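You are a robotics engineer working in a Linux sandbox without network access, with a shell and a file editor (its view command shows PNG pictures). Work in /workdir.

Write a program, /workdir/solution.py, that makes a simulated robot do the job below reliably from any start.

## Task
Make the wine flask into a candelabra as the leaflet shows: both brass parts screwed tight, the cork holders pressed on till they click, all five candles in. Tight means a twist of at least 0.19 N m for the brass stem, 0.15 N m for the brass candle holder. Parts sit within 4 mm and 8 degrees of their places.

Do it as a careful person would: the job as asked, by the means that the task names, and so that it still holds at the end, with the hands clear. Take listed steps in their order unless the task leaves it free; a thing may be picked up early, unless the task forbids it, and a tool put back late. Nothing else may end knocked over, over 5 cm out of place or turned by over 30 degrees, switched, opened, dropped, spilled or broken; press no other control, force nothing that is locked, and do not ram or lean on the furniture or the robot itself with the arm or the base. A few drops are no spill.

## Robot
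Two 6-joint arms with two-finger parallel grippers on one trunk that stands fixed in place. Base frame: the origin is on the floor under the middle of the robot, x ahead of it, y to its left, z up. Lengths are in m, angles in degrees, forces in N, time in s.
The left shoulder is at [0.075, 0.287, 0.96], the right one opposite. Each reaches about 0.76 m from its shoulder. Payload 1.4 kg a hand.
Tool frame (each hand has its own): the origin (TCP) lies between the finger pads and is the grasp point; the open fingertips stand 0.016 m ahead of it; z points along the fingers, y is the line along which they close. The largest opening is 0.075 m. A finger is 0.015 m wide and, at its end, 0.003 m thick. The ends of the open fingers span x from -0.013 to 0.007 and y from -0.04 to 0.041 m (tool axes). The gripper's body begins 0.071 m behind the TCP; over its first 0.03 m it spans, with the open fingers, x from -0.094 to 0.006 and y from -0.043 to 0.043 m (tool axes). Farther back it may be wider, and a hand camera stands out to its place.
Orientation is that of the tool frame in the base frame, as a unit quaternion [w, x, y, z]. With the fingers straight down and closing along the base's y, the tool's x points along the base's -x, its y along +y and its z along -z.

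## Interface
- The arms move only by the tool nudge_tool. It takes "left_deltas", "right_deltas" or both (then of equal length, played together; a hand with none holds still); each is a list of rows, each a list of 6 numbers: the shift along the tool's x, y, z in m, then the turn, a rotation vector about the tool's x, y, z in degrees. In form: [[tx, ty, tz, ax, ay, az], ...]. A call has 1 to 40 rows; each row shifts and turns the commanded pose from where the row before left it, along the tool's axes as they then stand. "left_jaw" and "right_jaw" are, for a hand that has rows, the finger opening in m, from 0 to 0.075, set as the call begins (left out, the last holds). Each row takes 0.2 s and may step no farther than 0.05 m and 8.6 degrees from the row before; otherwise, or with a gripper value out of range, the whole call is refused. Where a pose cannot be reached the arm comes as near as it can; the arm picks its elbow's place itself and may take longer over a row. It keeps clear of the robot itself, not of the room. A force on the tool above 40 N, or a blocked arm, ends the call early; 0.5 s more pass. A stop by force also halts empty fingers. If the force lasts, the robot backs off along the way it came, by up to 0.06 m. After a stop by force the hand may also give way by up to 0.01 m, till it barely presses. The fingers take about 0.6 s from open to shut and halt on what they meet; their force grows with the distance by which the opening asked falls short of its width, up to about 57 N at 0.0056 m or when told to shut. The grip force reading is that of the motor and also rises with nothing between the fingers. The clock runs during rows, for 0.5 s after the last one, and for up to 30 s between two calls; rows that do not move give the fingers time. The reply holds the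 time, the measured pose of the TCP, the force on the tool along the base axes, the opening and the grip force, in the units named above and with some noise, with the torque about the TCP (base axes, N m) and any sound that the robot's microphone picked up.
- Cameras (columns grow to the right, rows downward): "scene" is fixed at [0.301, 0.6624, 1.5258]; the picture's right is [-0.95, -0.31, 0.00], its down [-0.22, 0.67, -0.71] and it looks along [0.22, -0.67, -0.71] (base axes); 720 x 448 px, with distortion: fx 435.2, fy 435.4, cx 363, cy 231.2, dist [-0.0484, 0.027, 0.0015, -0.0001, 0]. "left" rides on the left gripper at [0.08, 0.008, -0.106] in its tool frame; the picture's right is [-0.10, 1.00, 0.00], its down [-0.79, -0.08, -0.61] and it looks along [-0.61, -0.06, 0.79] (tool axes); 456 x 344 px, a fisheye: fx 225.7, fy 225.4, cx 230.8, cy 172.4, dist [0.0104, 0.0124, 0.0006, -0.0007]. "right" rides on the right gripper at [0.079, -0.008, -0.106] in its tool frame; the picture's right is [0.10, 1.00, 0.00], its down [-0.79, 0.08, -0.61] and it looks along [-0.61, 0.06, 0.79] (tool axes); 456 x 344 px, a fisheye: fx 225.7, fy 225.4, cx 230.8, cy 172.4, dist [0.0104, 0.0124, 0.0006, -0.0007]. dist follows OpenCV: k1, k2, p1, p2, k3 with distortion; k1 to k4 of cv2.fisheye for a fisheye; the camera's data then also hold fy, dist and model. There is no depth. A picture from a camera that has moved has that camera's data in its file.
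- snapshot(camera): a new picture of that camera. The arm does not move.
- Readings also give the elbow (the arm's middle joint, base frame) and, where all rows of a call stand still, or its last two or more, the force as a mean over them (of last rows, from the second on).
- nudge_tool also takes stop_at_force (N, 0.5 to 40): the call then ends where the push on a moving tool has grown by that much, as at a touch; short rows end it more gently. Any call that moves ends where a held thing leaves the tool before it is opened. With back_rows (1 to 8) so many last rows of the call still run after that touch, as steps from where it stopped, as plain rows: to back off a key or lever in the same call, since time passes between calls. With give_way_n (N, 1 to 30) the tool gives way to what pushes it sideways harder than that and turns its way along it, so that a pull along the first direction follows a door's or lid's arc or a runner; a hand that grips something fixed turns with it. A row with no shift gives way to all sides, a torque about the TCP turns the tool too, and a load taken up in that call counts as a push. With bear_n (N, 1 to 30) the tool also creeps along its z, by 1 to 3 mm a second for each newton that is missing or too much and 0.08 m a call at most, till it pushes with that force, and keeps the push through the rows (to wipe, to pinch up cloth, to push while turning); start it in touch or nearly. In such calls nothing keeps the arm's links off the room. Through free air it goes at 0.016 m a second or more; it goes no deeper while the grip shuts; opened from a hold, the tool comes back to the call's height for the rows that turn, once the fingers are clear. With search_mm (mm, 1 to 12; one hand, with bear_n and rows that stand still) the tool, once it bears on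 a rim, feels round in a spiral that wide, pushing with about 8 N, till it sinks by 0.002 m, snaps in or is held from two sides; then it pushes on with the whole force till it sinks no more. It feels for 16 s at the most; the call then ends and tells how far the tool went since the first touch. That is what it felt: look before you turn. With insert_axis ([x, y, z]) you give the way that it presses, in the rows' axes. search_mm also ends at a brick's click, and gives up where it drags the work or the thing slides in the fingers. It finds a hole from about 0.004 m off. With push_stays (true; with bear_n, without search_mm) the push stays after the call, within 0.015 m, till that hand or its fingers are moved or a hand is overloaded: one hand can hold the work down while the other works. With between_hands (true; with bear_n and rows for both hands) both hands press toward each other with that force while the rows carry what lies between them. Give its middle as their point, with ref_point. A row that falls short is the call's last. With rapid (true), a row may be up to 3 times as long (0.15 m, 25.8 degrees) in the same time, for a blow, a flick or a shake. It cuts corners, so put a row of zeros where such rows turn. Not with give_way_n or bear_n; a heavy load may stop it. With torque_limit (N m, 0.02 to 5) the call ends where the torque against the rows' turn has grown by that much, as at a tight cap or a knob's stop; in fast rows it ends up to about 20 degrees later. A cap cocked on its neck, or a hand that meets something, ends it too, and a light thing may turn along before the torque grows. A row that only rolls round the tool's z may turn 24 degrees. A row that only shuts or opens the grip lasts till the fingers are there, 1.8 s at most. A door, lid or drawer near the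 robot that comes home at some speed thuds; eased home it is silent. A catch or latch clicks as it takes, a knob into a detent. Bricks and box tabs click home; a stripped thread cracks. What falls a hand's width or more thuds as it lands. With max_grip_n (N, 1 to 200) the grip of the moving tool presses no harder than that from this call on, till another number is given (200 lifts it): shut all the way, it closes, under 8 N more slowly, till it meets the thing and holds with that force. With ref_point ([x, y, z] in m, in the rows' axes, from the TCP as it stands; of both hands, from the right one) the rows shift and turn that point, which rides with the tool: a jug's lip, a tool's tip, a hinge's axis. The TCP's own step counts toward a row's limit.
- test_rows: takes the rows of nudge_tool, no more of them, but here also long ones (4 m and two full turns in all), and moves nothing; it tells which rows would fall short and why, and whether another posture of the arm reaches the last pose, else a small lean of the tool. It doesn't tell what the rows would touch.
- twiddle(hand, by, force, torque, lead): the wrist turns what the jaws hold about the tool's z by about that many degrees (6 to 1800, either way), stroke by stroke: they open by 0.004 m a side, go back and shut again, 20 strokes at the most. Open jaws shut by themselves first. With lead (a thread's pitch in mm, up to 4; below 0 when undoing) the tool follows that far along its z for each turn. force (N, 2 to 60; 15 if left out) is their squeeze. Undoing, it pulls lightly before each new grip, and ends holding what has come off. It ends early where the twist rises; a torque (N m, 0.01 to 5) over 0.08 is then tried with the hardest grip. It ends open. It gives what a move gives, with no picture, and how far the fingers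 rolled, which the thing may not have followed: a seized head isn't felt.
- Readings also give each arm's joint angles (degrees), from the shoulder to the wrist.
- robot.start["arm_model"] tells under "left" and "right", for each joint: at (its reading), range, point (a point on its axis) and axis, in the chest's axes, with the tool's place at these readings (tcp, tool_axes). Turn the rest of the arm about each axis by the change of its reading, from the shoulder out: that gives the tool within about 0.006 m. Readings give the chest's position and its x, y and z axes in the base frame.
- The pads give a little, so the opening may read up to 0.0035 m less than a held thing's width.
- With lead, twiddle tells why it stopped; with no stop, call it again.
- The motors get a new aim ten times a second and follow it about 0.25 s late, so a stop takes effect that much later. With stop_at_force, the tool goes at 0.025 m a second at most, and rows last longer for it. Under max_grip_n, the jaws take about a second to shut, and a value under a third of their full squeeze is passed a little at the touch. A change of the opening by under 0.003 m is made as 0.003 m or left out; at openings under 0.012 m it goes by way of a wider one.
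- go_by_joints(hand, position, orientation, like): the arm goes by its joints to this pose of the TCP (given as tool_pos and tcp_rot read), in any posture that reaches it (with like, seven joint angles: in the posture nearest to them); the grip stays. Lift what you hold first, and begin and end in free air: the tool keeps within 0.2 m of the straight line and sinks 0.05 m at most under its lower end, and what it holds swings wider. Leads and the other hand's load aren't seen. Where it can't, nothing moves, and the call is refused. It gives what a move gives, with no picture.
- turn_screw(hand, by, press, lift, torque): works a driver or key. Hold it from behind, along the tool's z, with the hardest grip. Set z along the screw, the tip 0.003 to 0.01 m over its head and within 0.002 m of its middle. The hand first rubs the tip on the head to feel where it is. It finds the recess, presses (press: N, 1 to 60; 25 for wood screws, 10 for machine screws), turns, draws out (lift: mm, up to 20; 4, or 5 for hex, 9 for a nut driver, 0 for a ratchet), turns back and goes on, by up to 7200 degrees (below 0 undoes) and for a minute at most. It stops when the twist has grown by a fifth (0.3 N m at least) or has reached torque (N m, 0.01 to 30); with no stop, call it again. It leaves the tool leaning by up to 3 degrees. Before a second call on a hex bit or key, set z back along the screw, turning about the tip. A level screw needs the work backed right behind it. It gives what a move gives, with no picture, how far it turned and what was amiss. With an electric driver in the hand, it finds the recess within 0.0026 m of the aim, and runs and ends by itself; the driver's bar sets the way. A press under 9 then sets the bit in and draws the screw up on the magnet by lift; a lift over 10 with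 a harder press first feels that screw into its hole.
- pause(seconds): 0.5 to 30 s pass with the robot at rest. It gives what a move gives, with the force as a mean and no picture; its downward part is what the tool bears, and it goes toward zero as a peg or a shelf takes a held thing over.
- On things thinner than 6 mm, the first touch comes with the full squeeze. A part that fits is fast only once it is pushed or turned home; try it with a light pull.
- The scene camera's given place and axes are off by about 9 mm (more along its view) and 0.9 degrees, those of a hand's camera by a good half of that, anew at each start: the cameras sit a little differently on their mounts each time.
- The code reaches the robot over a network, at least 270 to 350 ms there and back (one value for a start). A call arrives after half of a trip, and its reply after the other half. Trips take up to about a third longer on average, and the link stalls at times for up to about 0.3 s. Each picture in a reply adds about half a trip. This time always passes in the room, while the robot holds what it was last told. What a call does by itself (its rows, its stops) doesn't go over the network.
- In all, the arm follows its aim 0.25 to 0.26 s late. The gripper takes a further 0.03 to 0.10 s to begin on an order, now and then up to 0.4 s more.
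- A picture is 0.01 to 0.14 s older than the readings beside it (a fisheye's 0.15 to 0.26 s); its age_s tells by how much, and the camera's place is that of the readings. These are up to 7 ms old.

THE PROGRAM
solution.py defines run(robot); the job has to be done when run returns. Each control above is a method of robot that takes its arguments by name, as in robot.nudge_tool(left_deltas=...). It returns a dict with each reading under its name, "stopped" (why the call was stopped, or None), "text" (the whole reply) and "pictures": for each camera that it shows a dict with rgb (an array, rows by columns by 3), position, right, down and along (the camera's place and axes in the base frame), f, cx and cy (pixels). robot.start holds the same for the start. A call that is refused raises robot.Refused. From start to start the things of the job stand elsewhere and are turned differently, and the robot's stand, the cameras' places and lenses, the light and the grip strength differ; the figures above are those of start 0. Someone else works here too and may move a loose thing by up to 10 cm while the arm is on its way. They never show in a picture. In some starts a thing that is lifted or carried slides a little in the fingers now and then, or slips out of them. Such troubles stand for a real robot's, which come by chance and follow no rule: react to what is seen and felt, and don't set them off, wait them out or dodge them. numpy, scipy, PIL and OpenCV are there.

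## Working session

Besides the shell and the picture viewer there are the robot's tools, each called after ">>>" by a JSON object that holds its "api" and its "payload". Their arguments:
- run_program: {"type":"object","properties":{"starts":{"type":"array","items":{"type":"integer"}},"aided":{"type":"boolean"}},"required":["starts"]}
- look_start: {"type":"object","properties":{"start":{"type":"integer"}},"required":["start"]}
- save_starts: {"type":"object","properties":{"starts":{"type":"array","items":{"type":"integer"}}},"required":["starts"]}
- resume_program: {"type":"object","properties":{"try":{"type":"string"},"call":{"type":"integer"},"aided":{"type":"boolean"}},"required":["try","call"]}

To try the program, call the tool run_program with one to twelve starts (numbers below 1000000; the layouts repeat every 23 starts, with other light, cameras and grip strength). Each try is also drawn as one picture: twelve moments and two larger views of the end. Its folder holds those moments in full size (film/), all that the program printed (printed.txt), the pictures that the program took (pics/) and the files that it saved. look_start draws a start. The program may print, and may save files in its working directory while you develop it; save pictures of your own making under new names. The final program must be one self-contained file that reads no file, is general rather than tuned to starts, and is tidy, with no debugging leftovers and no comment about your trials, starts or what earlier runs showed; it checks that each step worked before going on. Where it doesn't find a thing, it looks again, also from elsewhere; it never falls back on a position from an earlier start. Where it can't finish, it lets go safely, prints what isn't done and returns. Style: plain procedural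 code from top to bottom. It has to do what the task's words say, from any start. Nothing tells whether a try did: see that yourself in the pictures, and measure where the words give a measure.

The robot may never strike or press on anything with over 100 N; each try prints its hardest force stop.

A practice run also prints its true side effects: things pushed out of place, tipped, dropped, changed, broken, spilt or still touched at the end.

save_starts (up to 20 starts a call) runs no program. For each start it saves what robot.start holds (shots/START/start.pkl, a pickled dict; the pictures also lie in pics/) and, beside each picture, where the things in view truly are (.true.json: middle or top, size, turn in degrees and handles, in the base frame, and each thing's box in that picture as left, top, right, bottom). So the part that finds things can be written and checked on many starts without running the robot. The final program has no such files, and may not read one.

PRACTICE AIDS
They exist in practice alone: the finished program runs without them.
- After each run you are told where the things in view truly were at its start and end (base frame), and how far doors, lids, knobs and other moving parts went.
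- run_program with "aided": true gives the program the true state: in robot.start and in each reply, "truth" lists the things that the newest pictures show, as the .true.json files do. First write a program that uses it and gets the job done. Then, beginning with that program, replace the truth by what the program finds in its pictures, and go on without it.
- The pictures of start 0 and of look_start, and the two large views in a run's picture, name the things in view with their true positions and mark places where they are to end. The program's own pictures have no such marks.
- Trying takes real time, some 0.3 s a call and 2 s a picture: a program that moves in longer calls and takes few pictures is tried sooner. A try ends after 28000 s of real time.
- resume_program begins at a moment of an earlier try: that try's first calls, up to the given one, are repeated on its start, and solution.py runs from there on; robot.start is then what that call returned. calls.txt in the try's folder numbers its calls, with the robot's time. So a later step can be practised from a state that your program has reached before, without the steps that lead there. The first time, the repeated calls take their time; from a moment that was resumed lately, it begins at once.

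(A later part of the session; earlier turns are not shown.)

```bash
cd /workdir && cat src/e_vision.py src/f_survey.py
```

```text
# ---------------------------------------------------------------- matching shapes to pictures

def develop(hand, raw):
    """Prepares a hand camera's picture: its edges by direction, its colours and its rays."""
    rgb = np.asarray(raw['rgb'], np.float32)
    picture = dict(hand=hand, camera=ARM[hand]['camera'], focal=np.array([raw['f'], raw['fy']]),
                   centre=np.array([raw['cx'], raw['cy']]), bend=np.r_[1, raw['dist']][::-1])
    tone = cv2.GaussianBlur(130 * (rgb / 130) ** 1.9, (0, 0), 0.6) + 25
    tone = picture['tone'] = 2.5 * tone - 1.5 * tone.mean(2, keepdims=True)
    light = 32 * cv2.blur(tone, (5, 5)).mean(2, keepdims=True)
    dx, dy = (cv2.Scharr(tone, -1, *order) / light for order in ((1, 0), (0, 1)))
    across = np.array([((c * dx + s * dy) ** 2).sum(2) for c, s, _ in level(np.arange(8) * 22.5).astype(np.float32)])
    picture['edges'] = across / (across + 3 * np.roll(across, 4, 0) + 0.05 ** 2)
    pixels = np.stack(np.meshgrid(np.arange(rgb.shape[1]), np.arange(rgb.shape[0])), -1)
    flat = (pixels - picture['centre']) / picture['focal']
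    angles = np.linspace(0, 1.5, 200)
    angle = np.interp(norm(flat), angles * np.polyval(picture['bend'], angles ** 2), angles)[..., None]
    picture['rays'] = np.concatenate([unit(flat) * np.sin(angle), np.cos(angle)], -1)
    picture['framed'] = framed(picture, pixels)
    smooth = cv2.GaussianBlur(rgb, (0, 0), 0.8) + 1
    hsv = cv2.cvtColor(smooth, cv2.COLOR_RGB2HSV)
    green = cv2.inRange(hsv, (130, 0.15, 50), (175, 0.35, 256)) > 0
    if green.sum() > 2000:
        ARM[hand]['white'] = np.median(smooth[green], 0) / [0.78, 1, 0.89]
    hsv = cv2.cvtColor(smooth / np.float32(ARM[hand].get('white', 140)), cv2.COLOR_RGB2HSV)
    hsv[..., 0] = wrap(hsv[..., 0] - 120) + 120
    picture['hsv'] = hsv
    return picture


def coloured(picture, colour):
    return cv2.inRange(picture['hsv'], *np.array(colour, float)) > 0


def framed(picture, pixels):
    size = picture['tone'].shape[1::-1]
    return ((pixels > 2) & (pixels < np.subtract(size, 3))).all(-1) & (norm(pixels - picture['centre']) < 245)


def project(picture, eye, points):
    v = (points - eye[0]) @ eye[1]
    angle = np.arctan2(norm(v[..., :2]), v[..., 2])[..., None]
    return picture['centre'] + picture['focal'] * unit(v[..., :2]) * angle * np.polyval(picture['bend'], angle ** 2)


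def behind(form, p, R, eye, points):
    """Which points are hidden from the eye by a shape at this pose."""
    start, ray = (eye - p) @ R, (points - eye) @ R
    share = np.clip(ray @ (form['middle'] - start) / norm(ray) ** 2, 0, 1)
    near = norm(start + share[:, None] * ray - form['middle']) < norm(form['size']) / 2
    if near.any():
        rate = form['planes'][..., :3] @ ray[near].T + 1e-9
        cut = -(form['planes'] @ np.r_[start, 1])[..., None] / rate
        through = np.where(rate > 0, cut, 1).min(1).clip(0, 1) - np.where(rate < 0, cut, 0).max(1).clip(0, 1)
        near[near] = form['sign'] @ through.clip(0) * norm(ray[near]) > 0.7
    return near


def blockers(hand, *but):
    """All that can be in the way of a hand's camera; the other hand's fingers are taken a little stouter."""
    things = others(*but) + [part for part in (ARM[hand]['fingers'], ARM[hand]['palm']) if part not in but]
    solids = [(thing['form'], *pose(thing)) for thing in things]
    return solids + [(form, *tool(OTHER[hand])) for form in (PALM, fingers(round(ARM[OTHER[hand]]['opening']), 2))]


def in_sight(picture, eye, points, solids):
    clear = framed(picture, project(picture, eye, points))
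    for solid in solids:
        clear[clear] = ~behind(*solid, eye[0], points[clear])
    return clear


def outline(form, p, R, eye):
    """Points and directions of the edges and silhouettes that a shape shows to the eye."""
    local = (eye - p) @ R
    stride = max(1, round(norm(local - form['middle']) / 100 / STEP))
    x, r, z, slope = form['sides'][::stride].T
    cosine = (r + slope * (local[2] - z)) / np.hypot(local[0] - x, local[1])
    rows = [form['edges'][::stride]]
    for side in (-1, 1):
        out = level(np.degrees(np.arctan2(local[1], local[0] - x) + side * np.arccos(cosine.clip(-1, 1))))
        rows.append(np.c_[r[:, None] * out + np.c_[x, 0 * x, z], slope[:, None] * out + UP][abs(cosine) < 1])
    rows = np.concatenate(rows)
    rows = rows[~behind(form, np.zeros(3), np.eye(3), local, rows[:, :3])]
    return p + rows[:, :3] @ R.T, rows[:, 3:] @ R.T


def nearest_edges(picture, pixels, normals, reach):
    """How far along each normal the picture has an edge, and how clear that edge is."""
    steps = np.arange(-reach - 1, reach + 1.1, 0.5)
    sideways = np.array([-1, 0, 1])[:, None, None, None] * (normals[:, None, ::-1] * [1, -1])
    places = (pixels[:, None] + steps[:, None] * normals[:, None] + sideways).astype(np.float32)
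    profile = np.mean([cv2.remap(picture['tone'], at, None, cv2.INTER_CUBIC, borderMode=cv2.BORDER_REPLICATE)
                       for at in places], 0)
    slope = norm(profile[:, 2:] - profile[:, :-2]) / profile.mean((1, 2))[:, None]
    before, here, after = slope[:, :-2], slope[:, 1:-1], slope[:, 2:]
    peak = here * ((here >= before) & (here > after))
    offset = steps[2:-2] + 0.25 * (after - before) / np.maximum(2 * here - before - after, 1e-6) * (peak > 0)
    best = np.arange(len(pixels)), (np.sqrt(peak) * np.exp(-(offset / reach) ** 2)).argmax(1)
    return offset[best], peak[best] ** 2 / (peak[best] ** 2 + 0.04 ** 2)


def leverage(normals):
    """Weights by which the few points at the ends of a long outline count as much as its sides."""
    weights = (normals @ np.linalg.inv(normals.T @ normals / len(normals) + 0.05 * np.eye(2)) * normals).sum(1)
    return weights / weights.sum()


def vote(picture, form, pixels, normals, core, motion):
    """The mix of these motions at which the outline meets most edges and the core most of its colour."""
    mean = motion.mean(0)
    by_shift = mean @ np.linalg.inv(mean.T @ mean + 0.1 * np.eye(2))
    warp = np.matvec((np.eye(len(mean)) - by_shift @ mean.T) @ (motion - mean), normals)
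    _, sizes, modes = np.linalg.svd(warp / np.sqrt(len(warp)), full_matrices=False)
    reach = np.minimum(3 * norm(mean.T) + 1, 45).astype(int)
    shifts = np.mgrid[-reach[0]:reach[0] + 1, -reach[1]:reach[1] + 1].reshape(2, -1).T
    last = np.subtract(picture['tone'].shape[1::-1], 1)
    base = -0.008 * norm(shifts @ by_shift.T) ** 2
    if len(core):
        x, y = (core.round().astype(int) + shifts[:, None]).clip(0, last).T
        base += 0.5 * coloured(picture, form['colour'])[y, x].mean(0)
    some = slice(None, None, len(pixels) // 200 + 1)
    way = (heading(normals[some]) / 22.5).round().astype(int)[:, None] % 8
    steps, results = min(int(1.3 * sizes[0]), 6), []
    for amount in np.arange(-steps, steps + 1) * 2.5 / max(steps, 2):
        x, y = ((pixels + amount * modes[0] @ motion)[some].round().astype(int) + shifts[:, None]).clip(0, last).T
        votes = leverage(normals[some]) @ picture['edges'][way, y, x] + base - 0.008 * amount ** 2
        results.append((votes.max(), amount, by_shift @ shifts[votes.argmax()] + amount * modes[0]))
    return max(results)[2]


def fitting_error(form, R, ray, focal):
    """What blur, shadows and gleams may add to a fit's shift, turn and stoutness."""
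    grain = norm(ray) / focal
    shift = (0.15 * grain) ** 2 * np.eye(3) + np.outer(ray, ray) * (0.4 * grain / form['size'].max()) ** 2
    turned = (55 * grain) ** 2 / (norm(form['size']) ** 2 - form['size'] ** 2)
    return block_diag(shift, R * turned @ R.T, 0.25 ** 2)


def match(picture, form, p, R, spread, solids, focus=None):
    """Fits a shape to the picture, from a pose that may be off by spread (shift and turn at its focus)."""
    eye = pose(picture['camera'])
    pivot = form['middle'] if focus is None else (focus - p) @ R
    centre = p + R @ pivot
    error = fitting_error(form, R, centre - eye[0], picture['focal'][0])
    spread = np.pad(spread, (0, 1)) + error
    change = np.zeros(7)
    for reach in (0, 4, 3, 2, 1.5, 1.5):
        axes = turn(change[3:6]) @ R
        origin = centre + change[:3] - axes @ pivot
        points, directions = outline(form, origin, axes, eye[0])
        clear = in_sight(picture, eye, points, solids)
        shown = clear.mean()
        if focus is not None:
            clear &= norm(points - focus) < 60
        if clear.sum() < 10:
            return dict(score=0, colour=0, shown=0, surprise=0, merit=0)
        points, directions = points[clear], directions[clear]
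        pixels = project(picture, eye, points)
        by_shift = (project(picture, eye, points[:, None] + 0.1 * np.eye(3)) - pixels[:, None]) / 0.1
        by_turn = np.radians(np.cross((points - centre - change[:3])[..., None], by_shift, axis=1))
        motion = np.concatenate([by_shift, by_turn], 1)
        normals = unit(np.vecmat(directions, by_shift))[:, ::-1] * [1, -1]
        core = origin + form['core'] @ axes.T
        core = project(picture, eye, core[in_sight(picture, eye, core, solids)])
        if not reach:
            unit_changes = np.linalg.cholesky(spread[:6, :6])
            change[:6] = unit_changes @ vote(picture, form, pixels, normals, core, unit_changes.T @ motion)
            continue
        outward = np.sign(((pixels - project(picture, eye, centre + change[:3])) * normals).sum(1))
        J = np.c_[np.matvec(motion, normals), outward]
        pixels = pixels + change[6].clip(-1, 1) * outward[:, None] * normals
        offset, clarity = nearest_edges(picture, pixels, normals, reach)
        weights = clarity / (1 + (offset / (0.4 * reach)) ** 2) / (0.6 ** 2 + len(J) / 400)
        weight, pull = J.T * weights @ J, J.T * weights @ (offset + J @ change)
        change = spread @ np.linalg.solve(np.eye(7) + weight @ spread, pull)
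    x, y = pixels.round().astype(int).T
    aligned = picture['edges'][(heading(normals) / 22.5).round().astype(int) % 8, y, x]
    x, y = core.round().astype(int).T
    score = leverage(normals) @ (np.sqrt(clarity * aligned) * np.exp(-offset ** 2))
    surprise = change @ np.linalg.solve(spread, change)
    return dict(p=origin, R=axes, weight=weight, pull=pull, error=error, pixels=pixels, shown=shown, change=change,
                score=score, surprise=surprise, merit=score - 0.004 * surprise, tints=picture['hsv'][y, x],
                colour=coloured(picture, form['colour'])[y, x].mean() if len(core) else 1)


def track(picture, thing, focus=None, least=0.5, upset=None, of=None):
    """Looks for a thing where it is expected and learns from a good fit. If it fits poorly there,
    it may have been upset by that much, itself or with the thing that it is part of."""
    centre = middle(thing) if focus is None else focus
    J = sensitivity(thing, centre) - sensitivity(picture['camera'], centre)
    spread, solids = J @ JOB['spread'] @ J.T, blockers(picture['hand'], thing)
    fit = dict(match(picture, thing['form'], *pose(thing), spread, solids, focus), upset=False)
    if upset is not None and fit['merit'] < (0.72 if focus is None else least):
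        own = J[:, (of or thing)['at']]
        other = match(picture, thing['form'], *pose(thing), spread + own * np.square(upset) @ own.T, solids, focus)
        if other['merit'] > fit['merit'] + 0.08:
            fit = dict(other, upset=True)
    fit['good'] = fit['score'] > least + 0.05 * fit['upset'] and fit['surprise'] < 30
    fit['good'] &= thing['parent'] is not None or focus is not None or (fit['colour'] > 0.3 and fit['shown'] > 0.4)
    if fit['good']:
        if fit['upset']:
            loosen(of or thing, upset)
        doubt = max(1, 9 - 10 * fit['score']) * max(1, fit['surprise'] / 6)
        learn(np.pad(J, ((0, 1), (0, 0))), fit['weight'] / doubt, fit['pull'] / doubt, fit['error'] * doubt)
    note(picture, thing, fit)
    return fit


def photograph(hand):
    allow_for_play()
    return develop(hand, JOB['robot'].snapshot(camera=hand)['pictures'][hand])


# ---------------------------------------------------------------- finding the things on the table

KIT = dict(flask=1, rack=1, pan=1, bead=1, stem=1, pale=1, dark=1, dish=5, holder=1, cork=4, red=4, white=1)
NAMES = dict(flask='flask', rack='candle rack', pan='copper pan', bead='bead', stem='brass stem', pale='pale arm',
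             dark='dark arm', dish='drip dish', holder='brass holder', cork='cork holder', red='red candle',
             white='white candle')
TWINS = {('cork', 'holder'): ([0.01, 1, 0], 1.03), ('dark', 'pale'): ([0, 0, 1], 0.66)}
TABLE_GREEN = (125, 0.14, 0.4), (178, 0.36, 9)
TABLE_LILAC = (235, 0.14, 0.4), (285, 0.4, 9)
PAPER = (-60, 0, 0.4), (300, 0.13, 9)
CELL = 5
GRID = np.stack(np.mgrid[100:950:CELL, -660:650:CELL, TABLE:TABLE + 1], -1)[:, :, 0]


def ground(picture, height=0.0):
    """Where each pixel's ray comes down to this height over the table."""
    eye, axes = pose(picture['camera'])
    rays = picture['rays'] @ axes.T
    return eye + rays * (TABLE + height - eye[2]) / np.minimum(rays[..., 2:], -0.01)


def bare(picture):
    return (coloured(picture, TABLE_GREEN) | coloured(picture, TABLE_LILAC)) & picture['framed']


def on_grid(layer, points):
    cells = ((points - GRID[0, 0])[..., :2] / CELL + 0.5).clip(0, np.subtract(layer.shape, 1)).astype(int)
    return layer[cells[..., 0], cells[..., 1]]


def depth_in(region):
    return CELL * cv2.distanceTransform(np.uint8(region), cv2.DIST_L2, 5).clip(0, 200)


def chart(picture):
    """Maps the table: how far each cell is from its edge, from anything on it and from the leaflet."""
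    eye = pose(picture['camera'])
    layers = np.uint8(np.dstack([bare(picture), coloured(picture, PAPER)]))
    layers = cv2.remap(layers, project(picture, eye, GRID).astype(np.float32), None, cv2.INTER_NEAREST)
    layers *= norm(GRID - eye[0])[..., None] < 2 * (eye[0][2] - TABLE)
    JOB['bare'] = JOB.get('bare', False) | (cv2.morphologyEx(layers[..., 0], cv2.MORPH_OPEN, np.ones((4, 4))) > 0)
    paper = cv2.morphologyEx(layers[..., 1], cv2.MORPH_CLOSE, np.ones((3, 3)))
    JOB['paper'] = JOB.get('paper', False) | (cv2.morphologyEx(paper, cv2.MORPH_OPEN, np.ones((4, 4))) > 0)
    table = np.zeros_like(paper)
    wide = np.argwhere(cv2.morphologyEx(np.uint8(JOB['bare']), cv2.MORPH_OPEN, np.ones((15, 15))))
    if len(wide):
        cv2.fillConvexPoly(table, cv2.convexHull(np.int32(wide[:, ::-1])), 1)
    _, labels, stats, _ = cv2.connectedComponentsWithStats(np.uint8(JOB['paper'] & ~JOB['bare']))
    leaflet = (labels > 0) & (stats[labels, cv2.CC_STAT_AREA] > 400) & (GRID[..., 0] > 450)
    clutter = cv2.morphologyEx(table * ~JOB['bare'] * (abs(GRID[..., 1] + 100) > 450), cv2.MORPH_OPEN, np.ones((12, 12)))
    JOB.update(inside=depth_in(np.pad(table[1:-1, 1:-1], 1)), free=depth_in(JOB['bare']),
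               leaflet=depth_in(~leaflet), clutter=depth_in(clutter == 0))


def unexplained(picture):
    """The pixels that look at the table and show no known thing."""
    points = ground(picture)[::2, ::2]
    clear = on_grid(JOB['inside'], points) > 10
    clear[clear] = in_sight(picture, pose(picture['camera']), points[clear], blockers(picture['hand']))
    return cv2.erode(cv2.resize(np.uint8(clear), picture['tone'].shape[1::-1]), np.ones((3, 3))) > 0


def settle(kind, centre, R):
    """The nearest pose in which a part with its middle over this point rests on the table."""
    form = SHAPES[kind]
    if abs(R[2, 2]) > 0.7:
        R = turn_onto(R[:, 2], np.sign(R[2, 2]) * UP) @ R
    elif kind in ('dark', 'pale'):
        R = turn_onto(R[:, 1], np.sign(R[2, 1]) * UP) @ R
    else:
        R = spin(2, heading(R[:, 2])) @ spin(1, 90)
    return np.r_[centre[:2], TABLE + abs(R[2]) @ form['size'] / 2] - R @ form['middle'], R


def resting(kind, points, fallen):
    """The poses in which a part may rest so as to cover these points."""
    form = SHAPES[kind]
    lengthwise = heading(np.linalg.eigh(np.cov(points[:, :2].T))[1][:, 1])
    ways = [spin(2, lengthwise)]
    if kind in ('red', 'white'):
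        ways += list(spin(2, lengthwise + np.array([0, 180])) @ spin(1, 90))
    elif kind == 'stem' or (fallen and kind in ('bead', 'holder', 'cork')):
        ways += list(spin(2, np.arange(0, 360, 20)) @ spin(1, 90))
    elif fallen and kind in ('dark', 'pale'):
        ways += list(ways[0] @ spin(0, [-90, 90]))
    if fallen and kind in ('pan', 'dish', 'holder', 'cork', 'dark', 'pale'):
        ways.append(ways[0] @ spin(0, 180))
    return [settle(kind, points.mean(0) + R @ (form['middle'] - form['core'].mean(0)), R) for R in ways]


def candidates(picture, kind, clear):
    """Fits of one kind of part to the patches of its colour that the table surrounds."""
    form, solids, eye = SHAPES[kind], blockers(picture['hand']), pose(picture['camera'])[0]
    alike = coloured(picture, form['colour'])
    patches = cv2.morphologyEx(np.uint8(alike & clear), cv2.MORPH_OPEN, np.ones((2, 2)))
    count, labels = cv2.connectedComponents(cv2.morphologyEx(patches, cv2.MORPH_CLOSE, np.ones((4, 4))))
    places = ground(picture, 125 if kind == 'flask' else 0.6 * form['size'].min())
    spread = np.diag((ON_TABLE * (12 + form['size'].max() / 25)) ** 2 + np.array([0, 0, 8, 2, 2, 0]) ** 2)
    for label in range(1, count):
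        points = places[labels == label]
        extent = norm(np.ptp(points, axis=0)) / form['size'].max()
        if len(points) < 25 or not 0.4 < extent < 3.5 or norm(points.mean(0) - eye) > min(560, 3 * (eye[2] - TABLE)):
            continue
        fits = [match(picture, form, p, R, spread, solids) for p, R in resting(kind, points, kind in JOB['fallen'])]
        fit = dict(max(fits, key=lambda fit: (fit['score'] + 0.2 * fit['colour']) * (fit['shown'] > 0.7)), kind=kind)
        note(picture, None, fit)
        if fit['shown'] > 0.7 and fit['score'] > 0.58 and fit['colour'] > 0.5:
            hull = cv2.fillConvexPoly(np.zeros_like(patches), cv2.convexHull(np.int32(fit['pixels'])), 1)
            ring = cv2.dilate(hull, np.ones((13, 13))) > cv2.dilate(hull, np.ones((7, 7)))
            if bare(picture)[ring].mean() > 0.35 + (alike & ~hull.astype(bool))[ring].mean():
                yield fit


def confirm(thing, fit):
    """Keeps count of how well a thing was seen, and tells parts of one shape apart by their tint."""
    thing['belief'] = min(thing['belief'] + fit['score'], 2 + fit['score'])
    for kinds, (weights, limit) in TWINS.items():
        if thing['kind'] in kinds and len(fit['tints']) > 30:
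            thing['tints'].append(np.median(fit['tints'] @ weights))
            thing['kind'] = kinds[int(np.mean(thing['tints']) > limit)]
            thing['form'] = SHAPES[thing['kind']]


def discover(picture):
    """Adds the parts that the picture shows and that aren't known yet: first those that hide others."""
    eye = pose(picture['camera'])[0]
    small = ['stem', 'pan', 'bead', 'holder', 'cork', 'dish', *JOB['fallen'] & {'red', 'white'}]
    for kinds in (['flask'], ['rack', 'pale', 'dark'], small):
        clear = unexplained(picture)
        fits = [fit for kind in kinds for fit in candidates(picture, kind, clear)]
        for fit in sorted(fits, key=lambda fit: 0.01 * fit['surprise'] - fit['score'] - 0.3 * fit['colour']):
            kind, form = fit['kind'], SHAPES[fit['kind']]
            ray = fit['p'] + fit['R'] @ form['middle'] - eye
            p, R = settle(kind, eye, fit['R'])
            p[:2] += ray[:2] * (p + R @ form['middle'] - eye)[2] / ray[2]
            if clearance(p + form['core'] @ R.T, THINGS).min() < 1:
                continue
            thing = add(kind, None, p, R, ON_TABLE * 5)
            J = sensitivity(picture['camera'], p) * (ON_TABLE > 0.1)[:, None]
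            J[:, thing['at']] += np.eye(6)
            JOB['spread'][thing['at']] = J @ JOB['spread']
            JOB['spread'][:, thing['at']] = JOB['spread'] @ J.T
            for x in SLOTS if kind == 'rack' else ():
                add('red', thing, [x, 0, 5], np.eye(3), [0.5, 0.5, 0.3, 1, 1, 0])
            fit = track(picture, thing)
            if fit['good']:
                confirm(thing, fit)
            else:
                forget(thing)


def find_again(picture, thing):
    """Looks all over the picture for the flask or the rack, which take their parts along when they are moved."""
    riders = [other for other in THINGS if rides_on(other, thing)]
    THINGS[:] = others(*riders)
    fits = list(candidates(picture, thing['kind'], unexplained(picture)))
    THINGS.extend(riders)
    for fit in fits:
        if 8 < norm(fit['p'] - thing['p']) < 130:
            turned = wrap(heading(fit['R'][:, 0]) - heading(thing['R'][:, 0]), 180) * (thing['kind'] == 'rack')
            place(thing, None, np.r_[fit['p'][:2], TABLE], spin(2, turned) @ thing['R'], 8 * ON_TABLE)
            say('FOUND AGAIN', thing['kind'], thing['p'])
            track(picture, thing)


def take_bearings(picture, *but):
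    """Tracks what rests on the table, which tells where the camera truly is. Returns the things with their fits."""
    eye = pose(picture['camera'])[0]
    near = [thing for kind in KIT for thing in every(kind)
            if thing['parent'] is None and thing not in but and norm(thing['p'] - eye) < 560]
    return [(thing, track(picture, thing, least=0.55)) for thing in near]


def study(picture):
    """Takes in all that a picture of the table shows."""
    hand = picture['hand']
    if not ARM[hand]['held']:
        track(picture, ARM[hand]['fingers'], least=0.45)
    for thing, fit in take_bearings(picture):
        if fit['good']:
            confirm(thing, fit)
        elif fit['shown'] > 0.5 and thing['kind'] in ('flask', 'rack') and mounted('flask'):
            find_again(picture, thing)
        elif fit['shown'] > 0.8 and fit['score'] < 0.45:
            thing['belief'] -= 1.2 - fit['colour']
            if thing['belief'] < 0:
                forget(thing)
    chart(picture)
    discover(picture)
    for rack in every('rack'):
        candles = [thing for thing in THINGS if thing['parent'] is rack]
        if len(candles) == len(SLOTS):
            tell_white(picture, candles)
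    eye = pose(picture['camera'])
    seen = norm(GRID - eye[0]) < min(520, 2.5 * (eye[0][2] - TABLE))
    seen[seen] = in_sight(picture, eye, GRID[seen], blockers(hand))
    JOB['unseen'] *= np.where(depth_in(seen) > 20, 0.2, 1)


def tell_white(picture, candles):
    """The white candle is the one that has shown the least red."""
    eye, red = pose(picture['camera']), coloured(picture, SHAPES['red']['colour'])
    for candle in candles:
        points = np.linspace(spot(candle, 25 * UP), spot(candle, 70 * UP), 10)
        points = points[in_sight(picture, eye, points, blockers(picture['hand'], candle))]
        x, y = project(picture, eye, points).round().astype(int).T
        candle['tints'] += list(red[y, x] - 0.5)
    white = min(candles, key=lambda candle: sum(candle['tints']))
    for candle in candles:
        candle['kind'] = 'white' if candle is white else 'red'
        candle['form'] = SHAPES[candle['kind']]
```

```bash
cd /workdir && cat src/g_plan.py src/h_task.py
```

```text
# ---------------------------------------------------------------- planning ways, views and grasps

CAMERA_TILT = 37.7
LIFT = 50
PLATFORM = np.array([[0, 0, 830], [190, 410, 45]])      # the robot's own stand: middle and half size
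LINKS = np.array([(0, 70), (0.33, 55), (0.66, 55), (1, 75), (1.25, 80),     # balls from shoulder (0) to wrist (3)
                  (1.5, 62), (1.7, 54), (1.85, 48), (2, 48), (2.5, 48), (3, 45)])
SWEEP = np.array([7, 7, 6, 4, 3, 2])        # about how far the hand goes for a degree of each joint
HOLDS = {                                   # width, heights at which to pinch, squeeze and weight in N
    'flask': (30, [168], 200, 15), 'stem': (36, [11], 200, 1), 'pan': (58, [9.5], 40, 0.5),
    'dark': (18, [9.5], 200, 0.3), 'pale': (18, [9.5], 200, 0.3), 'bead': (26, [13], 40, 0.1),
    'dish': (44, [9], 40, 0.2), 'holder': (27.6, [17], 200, 1), 'cork': (24, [17], 200, 0),
    'red': (13, [30, 45, 60], 30, 0.1), 'white': (13, [30, 45, 60], 30, 0.1)}


@cache
def hand_balls(opening):
    """Balls (x, y, z, radius) that fill a hand with its camera, in tool axes."""
    sections = np.array(FINGER + ((16, -2, 2, 0, 1),))
    filling = [(x, y, -80, 22) for x in (-86, -61, -36, -11) for y in (-32, 0, 32)]
    filling += [(-44, 0, -125, 40), (10, 0, -122, 18), (35, 0, -122, 18), (60, 0, -120, 18),
                (88, -9, -117, 18), (88, 9, -117, 18)]
    for z in (15, 11, 3, -6, -16, -28, -41, -54):
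        back, front, inner, outer = (np.interp(z, sections[:, 0], column) for column in sections.T[1:])
        r = (outer - inner) / 2
        filling += [(x, side * (opening / 2 + inner + r), z, r)
                    for x in np.linspace(back + r, front - r, 2 + (z < 0)) for side in (-1, 1)]
    return np.array(filling)


def balls(hand, q, opening, held=None):
    """The centres and radii of balls that fill an arm and what it holds."""
    local = hand_balls(round(opening))
    if held:
        local = np.r_[local, np.pad(held['p'] + held['form']['skin'] @ held['R'].T, ((0, 0), (0, 1)))]
    p, R = true_pose(hand, q, ARM[hand]['errors'])
    links = (1 - abs(LINKS[:, :1] - np.arange(4))).clip(0) @ np.stack(chain(hand, q)[0][:4], -2)
    return np.concatenate([links, p[..., None, :] + local[:, :3] @ R.mT], -2), np.r_[LINKS[:, 1], local[:, 3]]


def room(points, things, hand=None):
    """About how far points are from these things, from this hand's arm and from all that stands around."""
    height = points[..., 2] - TABLE
    limits = [clearance(points, things), height, 870 - points[..., 0],
              norm((abs(points - PLATFORM[0]) - PLATFORM[1]).clip(0))]
    if JOB.get('surveyed'):
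        limits += [np.maximum(on_grid(JOB['leaflet'], points - height[..., None] * [0.3, 0, 0]), height - 330),
                   np.maximum(on_grid(JOB['clutter'], points), height - 100)]
    else:
        limits.append(np.maximum(330 - points[..., 0], height - 215))
    if hand:
        centres, radii = balls(hand, joints(hand), ARM[hand]['opening'], ARM[hand]['held'])
        limits.append((cdist(points.reshape(-1, 3), centres) - radii - 22).min(1).reshape(height.shape))
    return np.min(limits, 0)


def gaps(hand, q, opening, things=None):
    """How far an arm keeps from these things; with none given, with its load and from all else."""
    held = ARM[hand]['held'] if things is None else None
    centres, radii = balls(hand, q, opening, held)
    centres, radii = centres[:, 5:], radii[5:]
    free = room(centres, others(held), OTHER[hand]) if things is None else room(centres, things)
    free = np.minimum(free, norm((centres - SHOULDER[hand])[..., :2]) - 70 + 200 * (radii > 46)) - radii
    if held:
        return np.minimum(free.min(1), 5 + 0.4 * on_grid(JOB['inside'], forward(hand, q)[0]))
    return free.min(1)


def spare(hand, q, opening, ends, wanted):
    """By how much the gaps are wider than needed; near the ends of a way, less is needed."""
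    gap = gaps(hand, np.r_[ends, q], opening)
    return gap[2:] - np.minimum(wanted, (gap[:2] - 3 + wanted / 100 * cdist(q * SWEEP, ends * SWEEP)).min(1))


def waypoints(hand, ends):
    """Random joint angles above and behind both ends of a way, and in the free air between."""
    p, R = forward(hand, ends)
    offsets = DICE.normal(size=(30, 2, 3)) * 0.3 + DICE.random((30, 2, 1)) * UP - DICE.random((30, 2, 1)) * R[..., 2]
    near = inverse(hand, p + unit(offsets) * np.geomspace(25, 330, 30)[:, None, None], R)
    swing, reach, height, pitch = DICE.uniform([-60, 220, -110, 0], [60, 450, 140, 60], (40, 4)).T
    far = inverse(hand, SHOULDER[hand] + reach[:, None] * level(swing) + np.outer(height, UP), attitude(swing, pitch))
    return np.concatenate([q[margin > 3] for q, margin in (near, far)])


def route(hand, goal, opening):
    """A clear way through joint space, or None. Only the legs of the shortest way so far are tested."""
    ends = np.array([joints(hand), goal])
    for wanted in (22, 22, 14, 7):
        nodes = np.r_[waypoints(hand, ends), ARM[hand].get('trail', ends)[1:-1]]
        nodes = np.r_[ends, nodes[spare(hand, nodes, opening, ends, wanted) > 0]]
        legs = (nodes - nodes[:, None]) * SWEEP
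        costs, tested = norm(legs) + 60, np.zeros(legs.shape[:2], bool)
        for _ in range(100):
            onward, path = dijkstra(costs, indices=1, return_predecessors=True)[1], [0]
            if onward[0] < 0:
                break
            while path[-1] != 1:
                path.append(onward[path[-1]])
            untested = [leg for leg in zip(path, path[1:]) if not tested[leg]]
            if not untested:
                return nodes[path]
            a, b = untested[0]
            tested[a, b] = tested[b, a] = True
            q = np.linspace(nodes[a], nodes[b], int(norm(legs[a, b]) / 12) + 5)
            margins = spare(hand, q, opening, ends, wanted)
            if margins.min() < 0:
                snag = ((q[margins.argmin()] - nodes) * SWEEP)[:, None]
                share = (np.vecdot(snag, legs) / (norm(legs) ** 2 + 1)).clip(0, 1)
                costs[(norm(share[..., None] * legs - snag) < 45) & ~tested] *= 1.3
                costs[a, b] = costs[b, a] = np.inf
    return None


def travel(hand, p, R, jaw=None):
    """Takes the tool to a pose by a clear way, easing into and out of each leg."""
    goal, margin = aim(hand, p, R)
    path = route(hand, goal, ARM[hand]['opening']) if margin > 0 else None
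    if path is None:
        raise RuntimeError('no clear way for the %s arm' % hand)
    ARM[hand]['trail'], rows = path, []
    for a, b in zip(path, path[1:]):
        count = int(max(norm((b - a) * SWEEP) / 36, norm(b - a) / 6)) + 3
        rows += list(a + np.outer(0.5 - 0.5 * np.cos(np.linspace(0, np.pi, count)[1:]), b - a))
    follow(hand, rows, still=3)
    if jaw is not None and abs(jaw - ARM[hand]['opening']) > 3:
        grip(hand, jaw)


def park(hand):
    p = np.array([250, -400 * SIDE[hand], 1030])
    if norm(tool(hand)[0] - p) > 30:
        travel(hand, p, attitude(0, 20))


def viewpoint(hand, target, slopes, across=np.zeros(3), sink=0):
    """The cost and the pose of the best view of a point: near, clear, not through the fingers, across a direction,
    and with room for the other hand to sink that far."""
    distance, swing, slope, aside, above = DICE.uniform([170, -80, slopes[0], -25, 12],
                                                        [360, 80, slopes[1], 25, 28], (900, 5)).T
    swing += heading(target - SHOULDER[hand])
    sight = attitude(swing, 90 - slope)[..., 2]
    R = attitude(swing + aside, 90 - slope - CAMERA_TILT + above)
    p = target - distance[:, None] * sight - R @ ARM[hand]['camera']['p']
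    q, margin = aim(hand, p, R)
    cost = np.where(margin > 4, distance / 80 + 3 * (sight @ across) ** 2 + (aside / 50) ** 2, np.inf)
    ok = np.isfinite(cost)
    gap = np.min([gaps(hand, aim(hand, p[ok] + rise * UP, R[ok])[0], ARM[hand]['opening']) for rise in {0, sink}], 0)
    view = room(target - sight[ok, None] * np.arange(45, 170, 12)[:, None], THINGS, OTHER[hand]).min(1)
    cost[ok] += np.where(gap > 18, 20 / gap.clip(1), np.inf) + 12 / (view.clip(0) + 3)
    return cost.min(), hand, p[cost.argmin()], R[cost.argmin()]


def wide(kind):
    """How far the fingers open around a part."""
    return min(OPEN, HOLDS[kind][0] + (14 if kind in ('red', 'white') else 24))


@cache
def grasps(kind):
    """Tool poses in a part's axes, by grasp and by the part's symmetry, and how poor each grasp is.
    From a poorness of 4 on, a grasp only serves to shift the part."""
    wooden, heights = kind in ('dark', 'pale'), HOLDS[kind][1]
    ways = [(-27 * wooden, height, 0, pitch, 0, min(2, ((pitch - 37) / 20) ** 2) + 1.5 * (pitch < 0))
            for height in heights for pitch in range(-110, 146, 5)]
    if wooden:
        ways += [(-PEG, 23, yaw, pitch, 0, 8) for yaw in range(0, 360, 15) for pitch in (0, 15, 30, 45, 55)]
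    elif kind == 'stem':
        ways += [(-12, 11, 0, 90, roll, 6) for roll in (-90, 90)]
    elif kind != 'flask':
        ways += [(0, 1.35 * heights[0], 0, pitch, 0, 4) for pitch in range(44, 62, 2)]
    x, height, yaw, pitch, roll, poor = np.array(ways).T
    symmetries = spin(2, np.arange(0, 360, 180 if wooden else 10))
    R = symmetries @ attitude(yaw, pitch, roll)[:, None]
    return np.matvec(symmetries, np.c_[x, 0 * x, height][:, None]) - R @ PINCH, R, poor[:, None]


def efforts(hand, kind, p, R, rise, things):
    """How awkward it is to come down to each tool pose from this far above; infinite where it can't be done."""
    cost = np.where(abs(R[..., 2, 1]) < 0.4, (R[..., 2, 1] / 0.15) ** 2, np.inf)
    for height, opening in ((4, wide(kind)), (rise, wide(kind)), (rise / 3, HOLDS[kind][0])):
        ok = np.isfinite(cost)
        q, margin = aim(hand, p[ok] + height * UP, R[ok])
        gap = np.zeros(len(q))
        gap[margin > 4] = gaps(hand, q[margin > 4], opening, things)
        strain = 5 / margin.clip(1) + ((q[:, 4] - 90) / 90) ** 2 + (q[:, 5] / 120) ** 2 + (q[:, 0] / 70) ** 2
        strain += (q[:, 0] - 48).clip(0) ** 2 / 30
        cost[ok] += np.where(gap > 4, strain + 6 / gap.clip(1), np.inf)
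    return cost


def options(kind, p, R, rise, things):
    """The efforts of holding a part at this pose, by hand, grasp and symmetry."""
    points, axes, _ = grasps(kind)
    return np.array([efforts(hand, kind, p + points @ R.T, R @ axes, rise, things) for hand in HANDS])


def picks(thing, ghosts=()):
    return options(thing['kind'], *pose(thing), LIFT, others(thing) + list(ghosts)) + grasps(thing['kind'])[2]


def best_grasp(kind, here, there):
    """The cost, the hand and the grasp that suit two sets of options best. After setbacks, chance has a say."""
    total = here + there.min(2, keepdims=True)
    total += JOB['setbacks'] * (0.3 * DICE.random(total.shape) + DICE.uniform(-0.7, 0.7, (2, 1, 1)))
    hand, *index = np.unravel_index(total.argmin(), total.shape)
    return total.min(), HANDS[hand], [part[tuple(index)] for part in grasps(kind)[:2]]


def holding(thing, p, R):
    """The tool pose that brings a held thing to this pose."""
    R = R @ thing['R'].T
    return p - R @ thing['p'], R


def turns_of(thing, p, R, rise):
    """The turns that leave a held part looking as at this pose, after their efforts."""
    turns = R @ spin(2, np.arange(0, 360, 180 if thing['kind'] in ('dark', 'pale') else 5))
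    return efforts(thing['parent'], thing['kind'], *holding(thing, p, turns), rise, others(thing)), turns


def handiest(thing, p, R, rise):
    cost, turns = turns_of(thing, p, R, rise)
    if np.isinf(cost.min()):
        raise RuntimeError('the %s does not lie in the fingers as it should' % NAMES[thing['kind']])
    return turns[cost.argmin()]


def free_places(thing, ghosts, count):
    """Random poses in which a part would rest on the bare table with room around it."""
    found = []
    for cell in DICE.permutation(GRID[(JOB['free'] > 20) & (GRID[..., 0] < 600) & (abs(GRID[..., 1] + 50) < 480)])[:1500]:
        p, R = settle(thing['kind'], cell, spin(2, DICE.uniform(0, 360)) @ pose(thing)[1])
        skin = p + thing['form']['skin'] @ R.T
        if (on_grid(JOB['free'], skin).min() > 8 and on_grid(JOB['inside'], skin).min() > 35
                and clearance(skin, others(thing) + ghosts).min() > 24):
            found.append((p, R))
            if len(found) == count:
                break
    return found


# ---------------------------------------------------------------- looking round

SURVEY = (300, 120, 0, 3, 75), (370, 240, -25, 12, 0), (300, 400, 0, 0, 75), (370, 300, 45, 20, 40), (430, 120, 10, 27, 0)


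def survey():
    """Each hand looks over its half of the table, at several openings so that it gets to know its fingers."""
    for hand in HANDS:
        p, R = tool(hand)
        if p[2] < 990:
            glide(hand, np.r_[p[:2], 1000], R, step=30)
    for hand in sorted(HANDS, key=lambda hand: SIDE[hand] * tool(hand)[0][1]):
        park(hand)
    for hand in HANDS:
        for x, y, yaw, pitch, opening in SURVEY:
            travel(hand, np.array([x, -SIDE[hand] * y, 1005]), attitude(-SIDE[hand] * yaw, pitch), opening)
            study(photograph(hand))
        park(hand)
    JOB['surveyed'] = True


def look_at(target):
    """Studies a spot of the table from above, with whichever hand sees it better."""
    cost, hand, p, R = min(viewpoint(hand, target + 15 * UP, (45, 85)) for hand in HANDS)
    if cost < np.inf:
        travel(hand, p, R)
        study(photograph(hand))
        park(hand)


def search(kinds, views):
    """Looks into the least seen corners till all things of these kinds are known."""
    for _ in range(views):
        for kind, count in KIT.items():
            ranked = sorted(every(kind), key=lambda thing: -thing['belief'] - 9 * thing['mounted'])
            for thing in ranked[count:]:
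                say('surplus', kind, middle(thing))
                forget(thing)
                JOB['unseen'] += norm(GRID - middle(thing)) < 60
        if all(len(every(kind)) == KIT[kind] for kind in kinds):
            return
        wanted = (JOB['inside'] > 15) & (JOB['leaflet'] > 10) & (JOB['clutter'] > 10) & (clearance(GRID, THINGS) > 12)
        wanted = wanted * (GRID[..., 0] < 790) * (abs(GRID[..., 1] + 40) < 560) * JOB['unseen'] * (1.1 - JOB['bare'])
        target = GRID.reshape(-1, 3)[(cv2.GaussianBlur(wanted, (0, 0), 8) * (wanted > 0)).argmax()]
        say('search', [k for k in kinds if len(every(k)) != KIT[k]], target)
        JOB['unseen'] *= np.where(norm(GRID - target) < 70, 0.4, 1)
        look_at(target)


def lose(thing, why):
    """Gives up what was known of a thing, so that it is searched for anew, first of all nearby."""
    JOB['unseen'] = 0.03 + np.exp(-(norm((GRID - middle(thing))[..., :2]) / 150) ** 2)
    forget(thing)
    raise RuntimeError('the %s %s' % (NAMES[thing['kind']], why))


# ---------------------------------------------------------------- picking up and putting down

IN_FINGERS = np.array([1.5, 0.4, 1.5, 2, 3, 2])     # how a thing may lie off in the fingers


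def fetch(thing, hand, grasp):
    """Picks a thing up, looking at it again and again on the way down."""
    width, _, squeeze, weight = HOLDS[thing['kind']]
    if any(arm['held'] for arm in ARM.values()):
        raise RuntimeError('a hand is not free')
    keep()
    say('fetch', thing['kind'], hand, middle(thing).round(), 'pitch', between(pose(thing)[1] @ grasp[1][:, 2], -UP).round())
    park(OTHER[hand])
    grip(hand, wide(thing['kind']))
    travel(hand, spot(thing, grasp[0]) + LIFT * UP, pose(thing)[1] @ grasp[1])
    heights = [LIFT, 20, 0.3]
    while heights:
        picture, expected = photograph(hand), middle(thing)
        track(picture, ARM[hand]['fingers'], least=0.45)
        take_bearings(picture, thing)
        if not track(picture, thing, upset=8 * ON_TABLE)['good'] and heights[0] > 10:
            lose(thing, 'is not where it was')
        p, R = spot(thing, grasp[0]), pose(thing)[1] @ grasp[1]
        say('  at', heights[0], (tool(hand)[0] - p).round(1), 'moved', (middle(thing) - expected).round(1))
        if norm(middle(thing) - expected) < 5:
            heights.pop(0)
        if heights:
            glide(hand, p + heights[0] * UP, R, step=6, still=1)
    centre_on(hand, p + R @ PINCH, 1.2)
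    grip(hand, 0, squeeze)
    say('  got', ARM[hand]['opening'], (tool(hand)[0] - p).round(1))
    if not dict(dark=3, pale=3, stem=17).get(thing['kind'], width - 6) < ARM[hand]['opening'] < width + 5:
        let_go(hand, thing, LIFT)
        lose(thing, 'was not caught')
    hang(thing, hand, IN_FINGERS)
    thing['p'][1] -= (thing['p'] + thing['R'] @ (grasp[0] + grasp[1] @ PINCH))[1]
    ARM[hand].update(held=thing, load=weight * UP)
    p, R = tool(hand)
    glide(hand, p + (20 if thing['kind'] == 'flask' else LIFT) * UP, R, still=3)
    check_hold(photograph(hand), thing)


def check_hold(picture, thing):
    """Makes sure that a thing is still in the fingers, and sees how it lies there."""
    hand = thing['parent']
    if ARM[hand]['opening'] < 2:
        ARM[hand].update(held=None, load=0 * UP)
        JOB['fallen'].add(thing['kind'])
        lose(thing, 'slipped out of the fingers')
    loosen(thing, 0.1 * IN_FINGERS)
    fit = track(picture, thing, least=0.4, upset=3 * IN_FINGERS)
    say('  hold', picture['hand'][0], '%.2f %.0f' % (fit['score'], fit['surprise']), fit['upset'], thing['p'].round(1), thing['R'][:, 2].round(2))
    return fit['good']


def let_go(hand, thing, rise):
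    """Takes the strain off the arm, opens the fingers and lifts them away."""
    ARM[hand].update(held=None, load=0 * UP)
    relax(hand)
    p, R = tool(hand)
    grip(hand, wide(thing['kind']))
    glide(hand, p + rise * UP, R, still=3)


def put_down(thing, p, R):
    """Stands a held thing on the table."""
    hand = thing['parent']
    R = handiest(thing, p, R, LIFT)
    say('put', thing['kind'], p.round())
    if thing['kind'] == 'flask':
        glide(hand, *holding(thing, p + 20 * UP, R), still=3)
    else:
        travel(hand, *holding(thing, p + LIFT * UP, R))
    for height in (8, 0):
        picture = photograph(hand)
        take_bearings(picture)
        check_hold(picture, thing)
        glide(hand, *holding(thing, p + height * UP, R), step=8 if height else 3, touching=not height)
    while ARM[hand]['load'][2] > 2:
        ARM[hand]['load'] -= 5 * UP
        glide(hand, *holding(thing, p, R), touching=True)
    place(thing, None, *settle(thing['kind'], middle(thing), pose(thing)[1]), 3 * ON_TABLE)
    let_go(hand, thing, LIFT)
    picture = photograph(hand)
    take_bearings(picture, thing)
    chart(picture)
    if not track(picture, thing, upset=8 * ON_TABLE)['good']:
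        lose(thing, 'is not where it was put')


def shift(thing, goal, ghosts):
    """Moves a part to a free place, if it can to one from which it can be taken to its goal."""
    kind, here, plans = thing['kind'], picks(thing), []
    for p, R in free_places(thing, ghosts, 40):
        there = options(kind, p, R, LIFT, others(thing) + ghosts)
        cost, hand, grasp = best_grasp(kind, here, there)
        onward = min(best_grasp(kind, there + grasps(kind)[2], goal)[0], 40 - np.isfinite(there).any(2).sum() / 10)
        plans.append((cost + 2 * onward + norm(p - middle(thing)) / 300, len(plans), hand, grasp, p, R))
        if len(plans) > 11 and min(plans)[0] < 25:
            break
    if not plans or np.isinf(min(plans)[0]):
        raise RuntimeError('the %s cannot be got at' % NAMES[kind])
    _, _, hand, grasp, p, R = min(plans)
    say('shift', kind, min(plans)[0], len(plans))
    fetch(thing, hand, grasp)
    put_down(thing, p, R)


# ---------------------------------------------------------------- bringing the flask within reach of both hands

# The room that the candelabra will take, with the narrow strip between it and the robot.
CROWN = shape(drum(108, 212, 262) + drum(29, 180, 290) + loft(*[(z, -250, 0, -100, 100) for z in (0, 20)]))


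def ghost(form, p):
    return dict(form=form, parent=None, p=p, R=np.eye(3))


def loose_parts():
    return [thing for thing in THINGS if thing['parent'] is None and thing['kind'] not in ('flask', 'rack')]


def in_the_way(flask, site):
    way = np.linspace(flask['p'], site, 12)
    return [thing for thing in loose_parts() + every('rack')
            if clearance(way[1:], [thing]).min() < min(76, clearance(way[:1], [thing])[0])]


def choose_site(flask):
    """A place before the robot that takes the least clearing."""
    stuck = [thing for thing in loose_parts() if np.isinf(picks(thing).min())] + every('rack')
    sites = []
    for site in np.stack(np.mgrid[370:451:10, -60:41:10, TABLE:TABLE + 1], -1).reshape(-1, 3):
        near = [thing for thing in loose_parts() + every('rack') if clearance(site[None], [thing])[0] < 90]
        cost = sum(50 if thing in stuck else 0.5 for thing in in_the_way(flask, site) + near)
        cost += norm((site[:2] - [400, -10]) / [22, 30]) ** 2 + max(0, 68 - on_grid(JOB['inside'], site))
        sites.append((cost, *site))
    return np.array(min(sites)[1:])


def make_room(flask, site):
    """Moves the parts that lie in the flask's way, and those that the candelabra will bar the way to."""
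    ghosts = [ghost(CROWN, site)] + [ghost(flask['form'], p) for p in np.linspace(flask['p'], site, 5)]
    for thing in sorted(loose_parts(), key=lambda thing: picks(thing).min()):
        if thing in in_the_way(flask, site) or picks(thing, ghosts).min() > picks(thing).min() + 2.5:
            shift(thing, np.zeros((1, 1, 1)), ghosts)


def set_flask():
    search(KIT, 4)
    search(['flask'], 6)
    if not every('flask'):
        raise RuntimeError('the flask was not found')
    flask = every('flask')[0]
    site = choose_site(flask)
    say('site', site, 'from', flask['p'].round())
    if norm(site - flask['p']) > 20:
        make_room(flask, site)
        pitch = between(grasps('flask')[1][..., 2], -UP)
        there = options('flask', site, flask['R'], LIFT, others(flask)) + ((pitch - 20) / 8) ** 2
        cost, hand, grasp = best_grasp('flask', picks(flask), there)
        if np.isinf(cost) or in_the_way(flask, site):
            raise RuntimeError('the flask cannot be moved')
        fetch(flask, hand, grasp)
        put_down(flask, site, np.eye(3))
    flask['mounted'] = True


def lay_out():
    search(KIT, 8)
    for flask in every('flask'):
        make_room(flask, flask['p'])
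```

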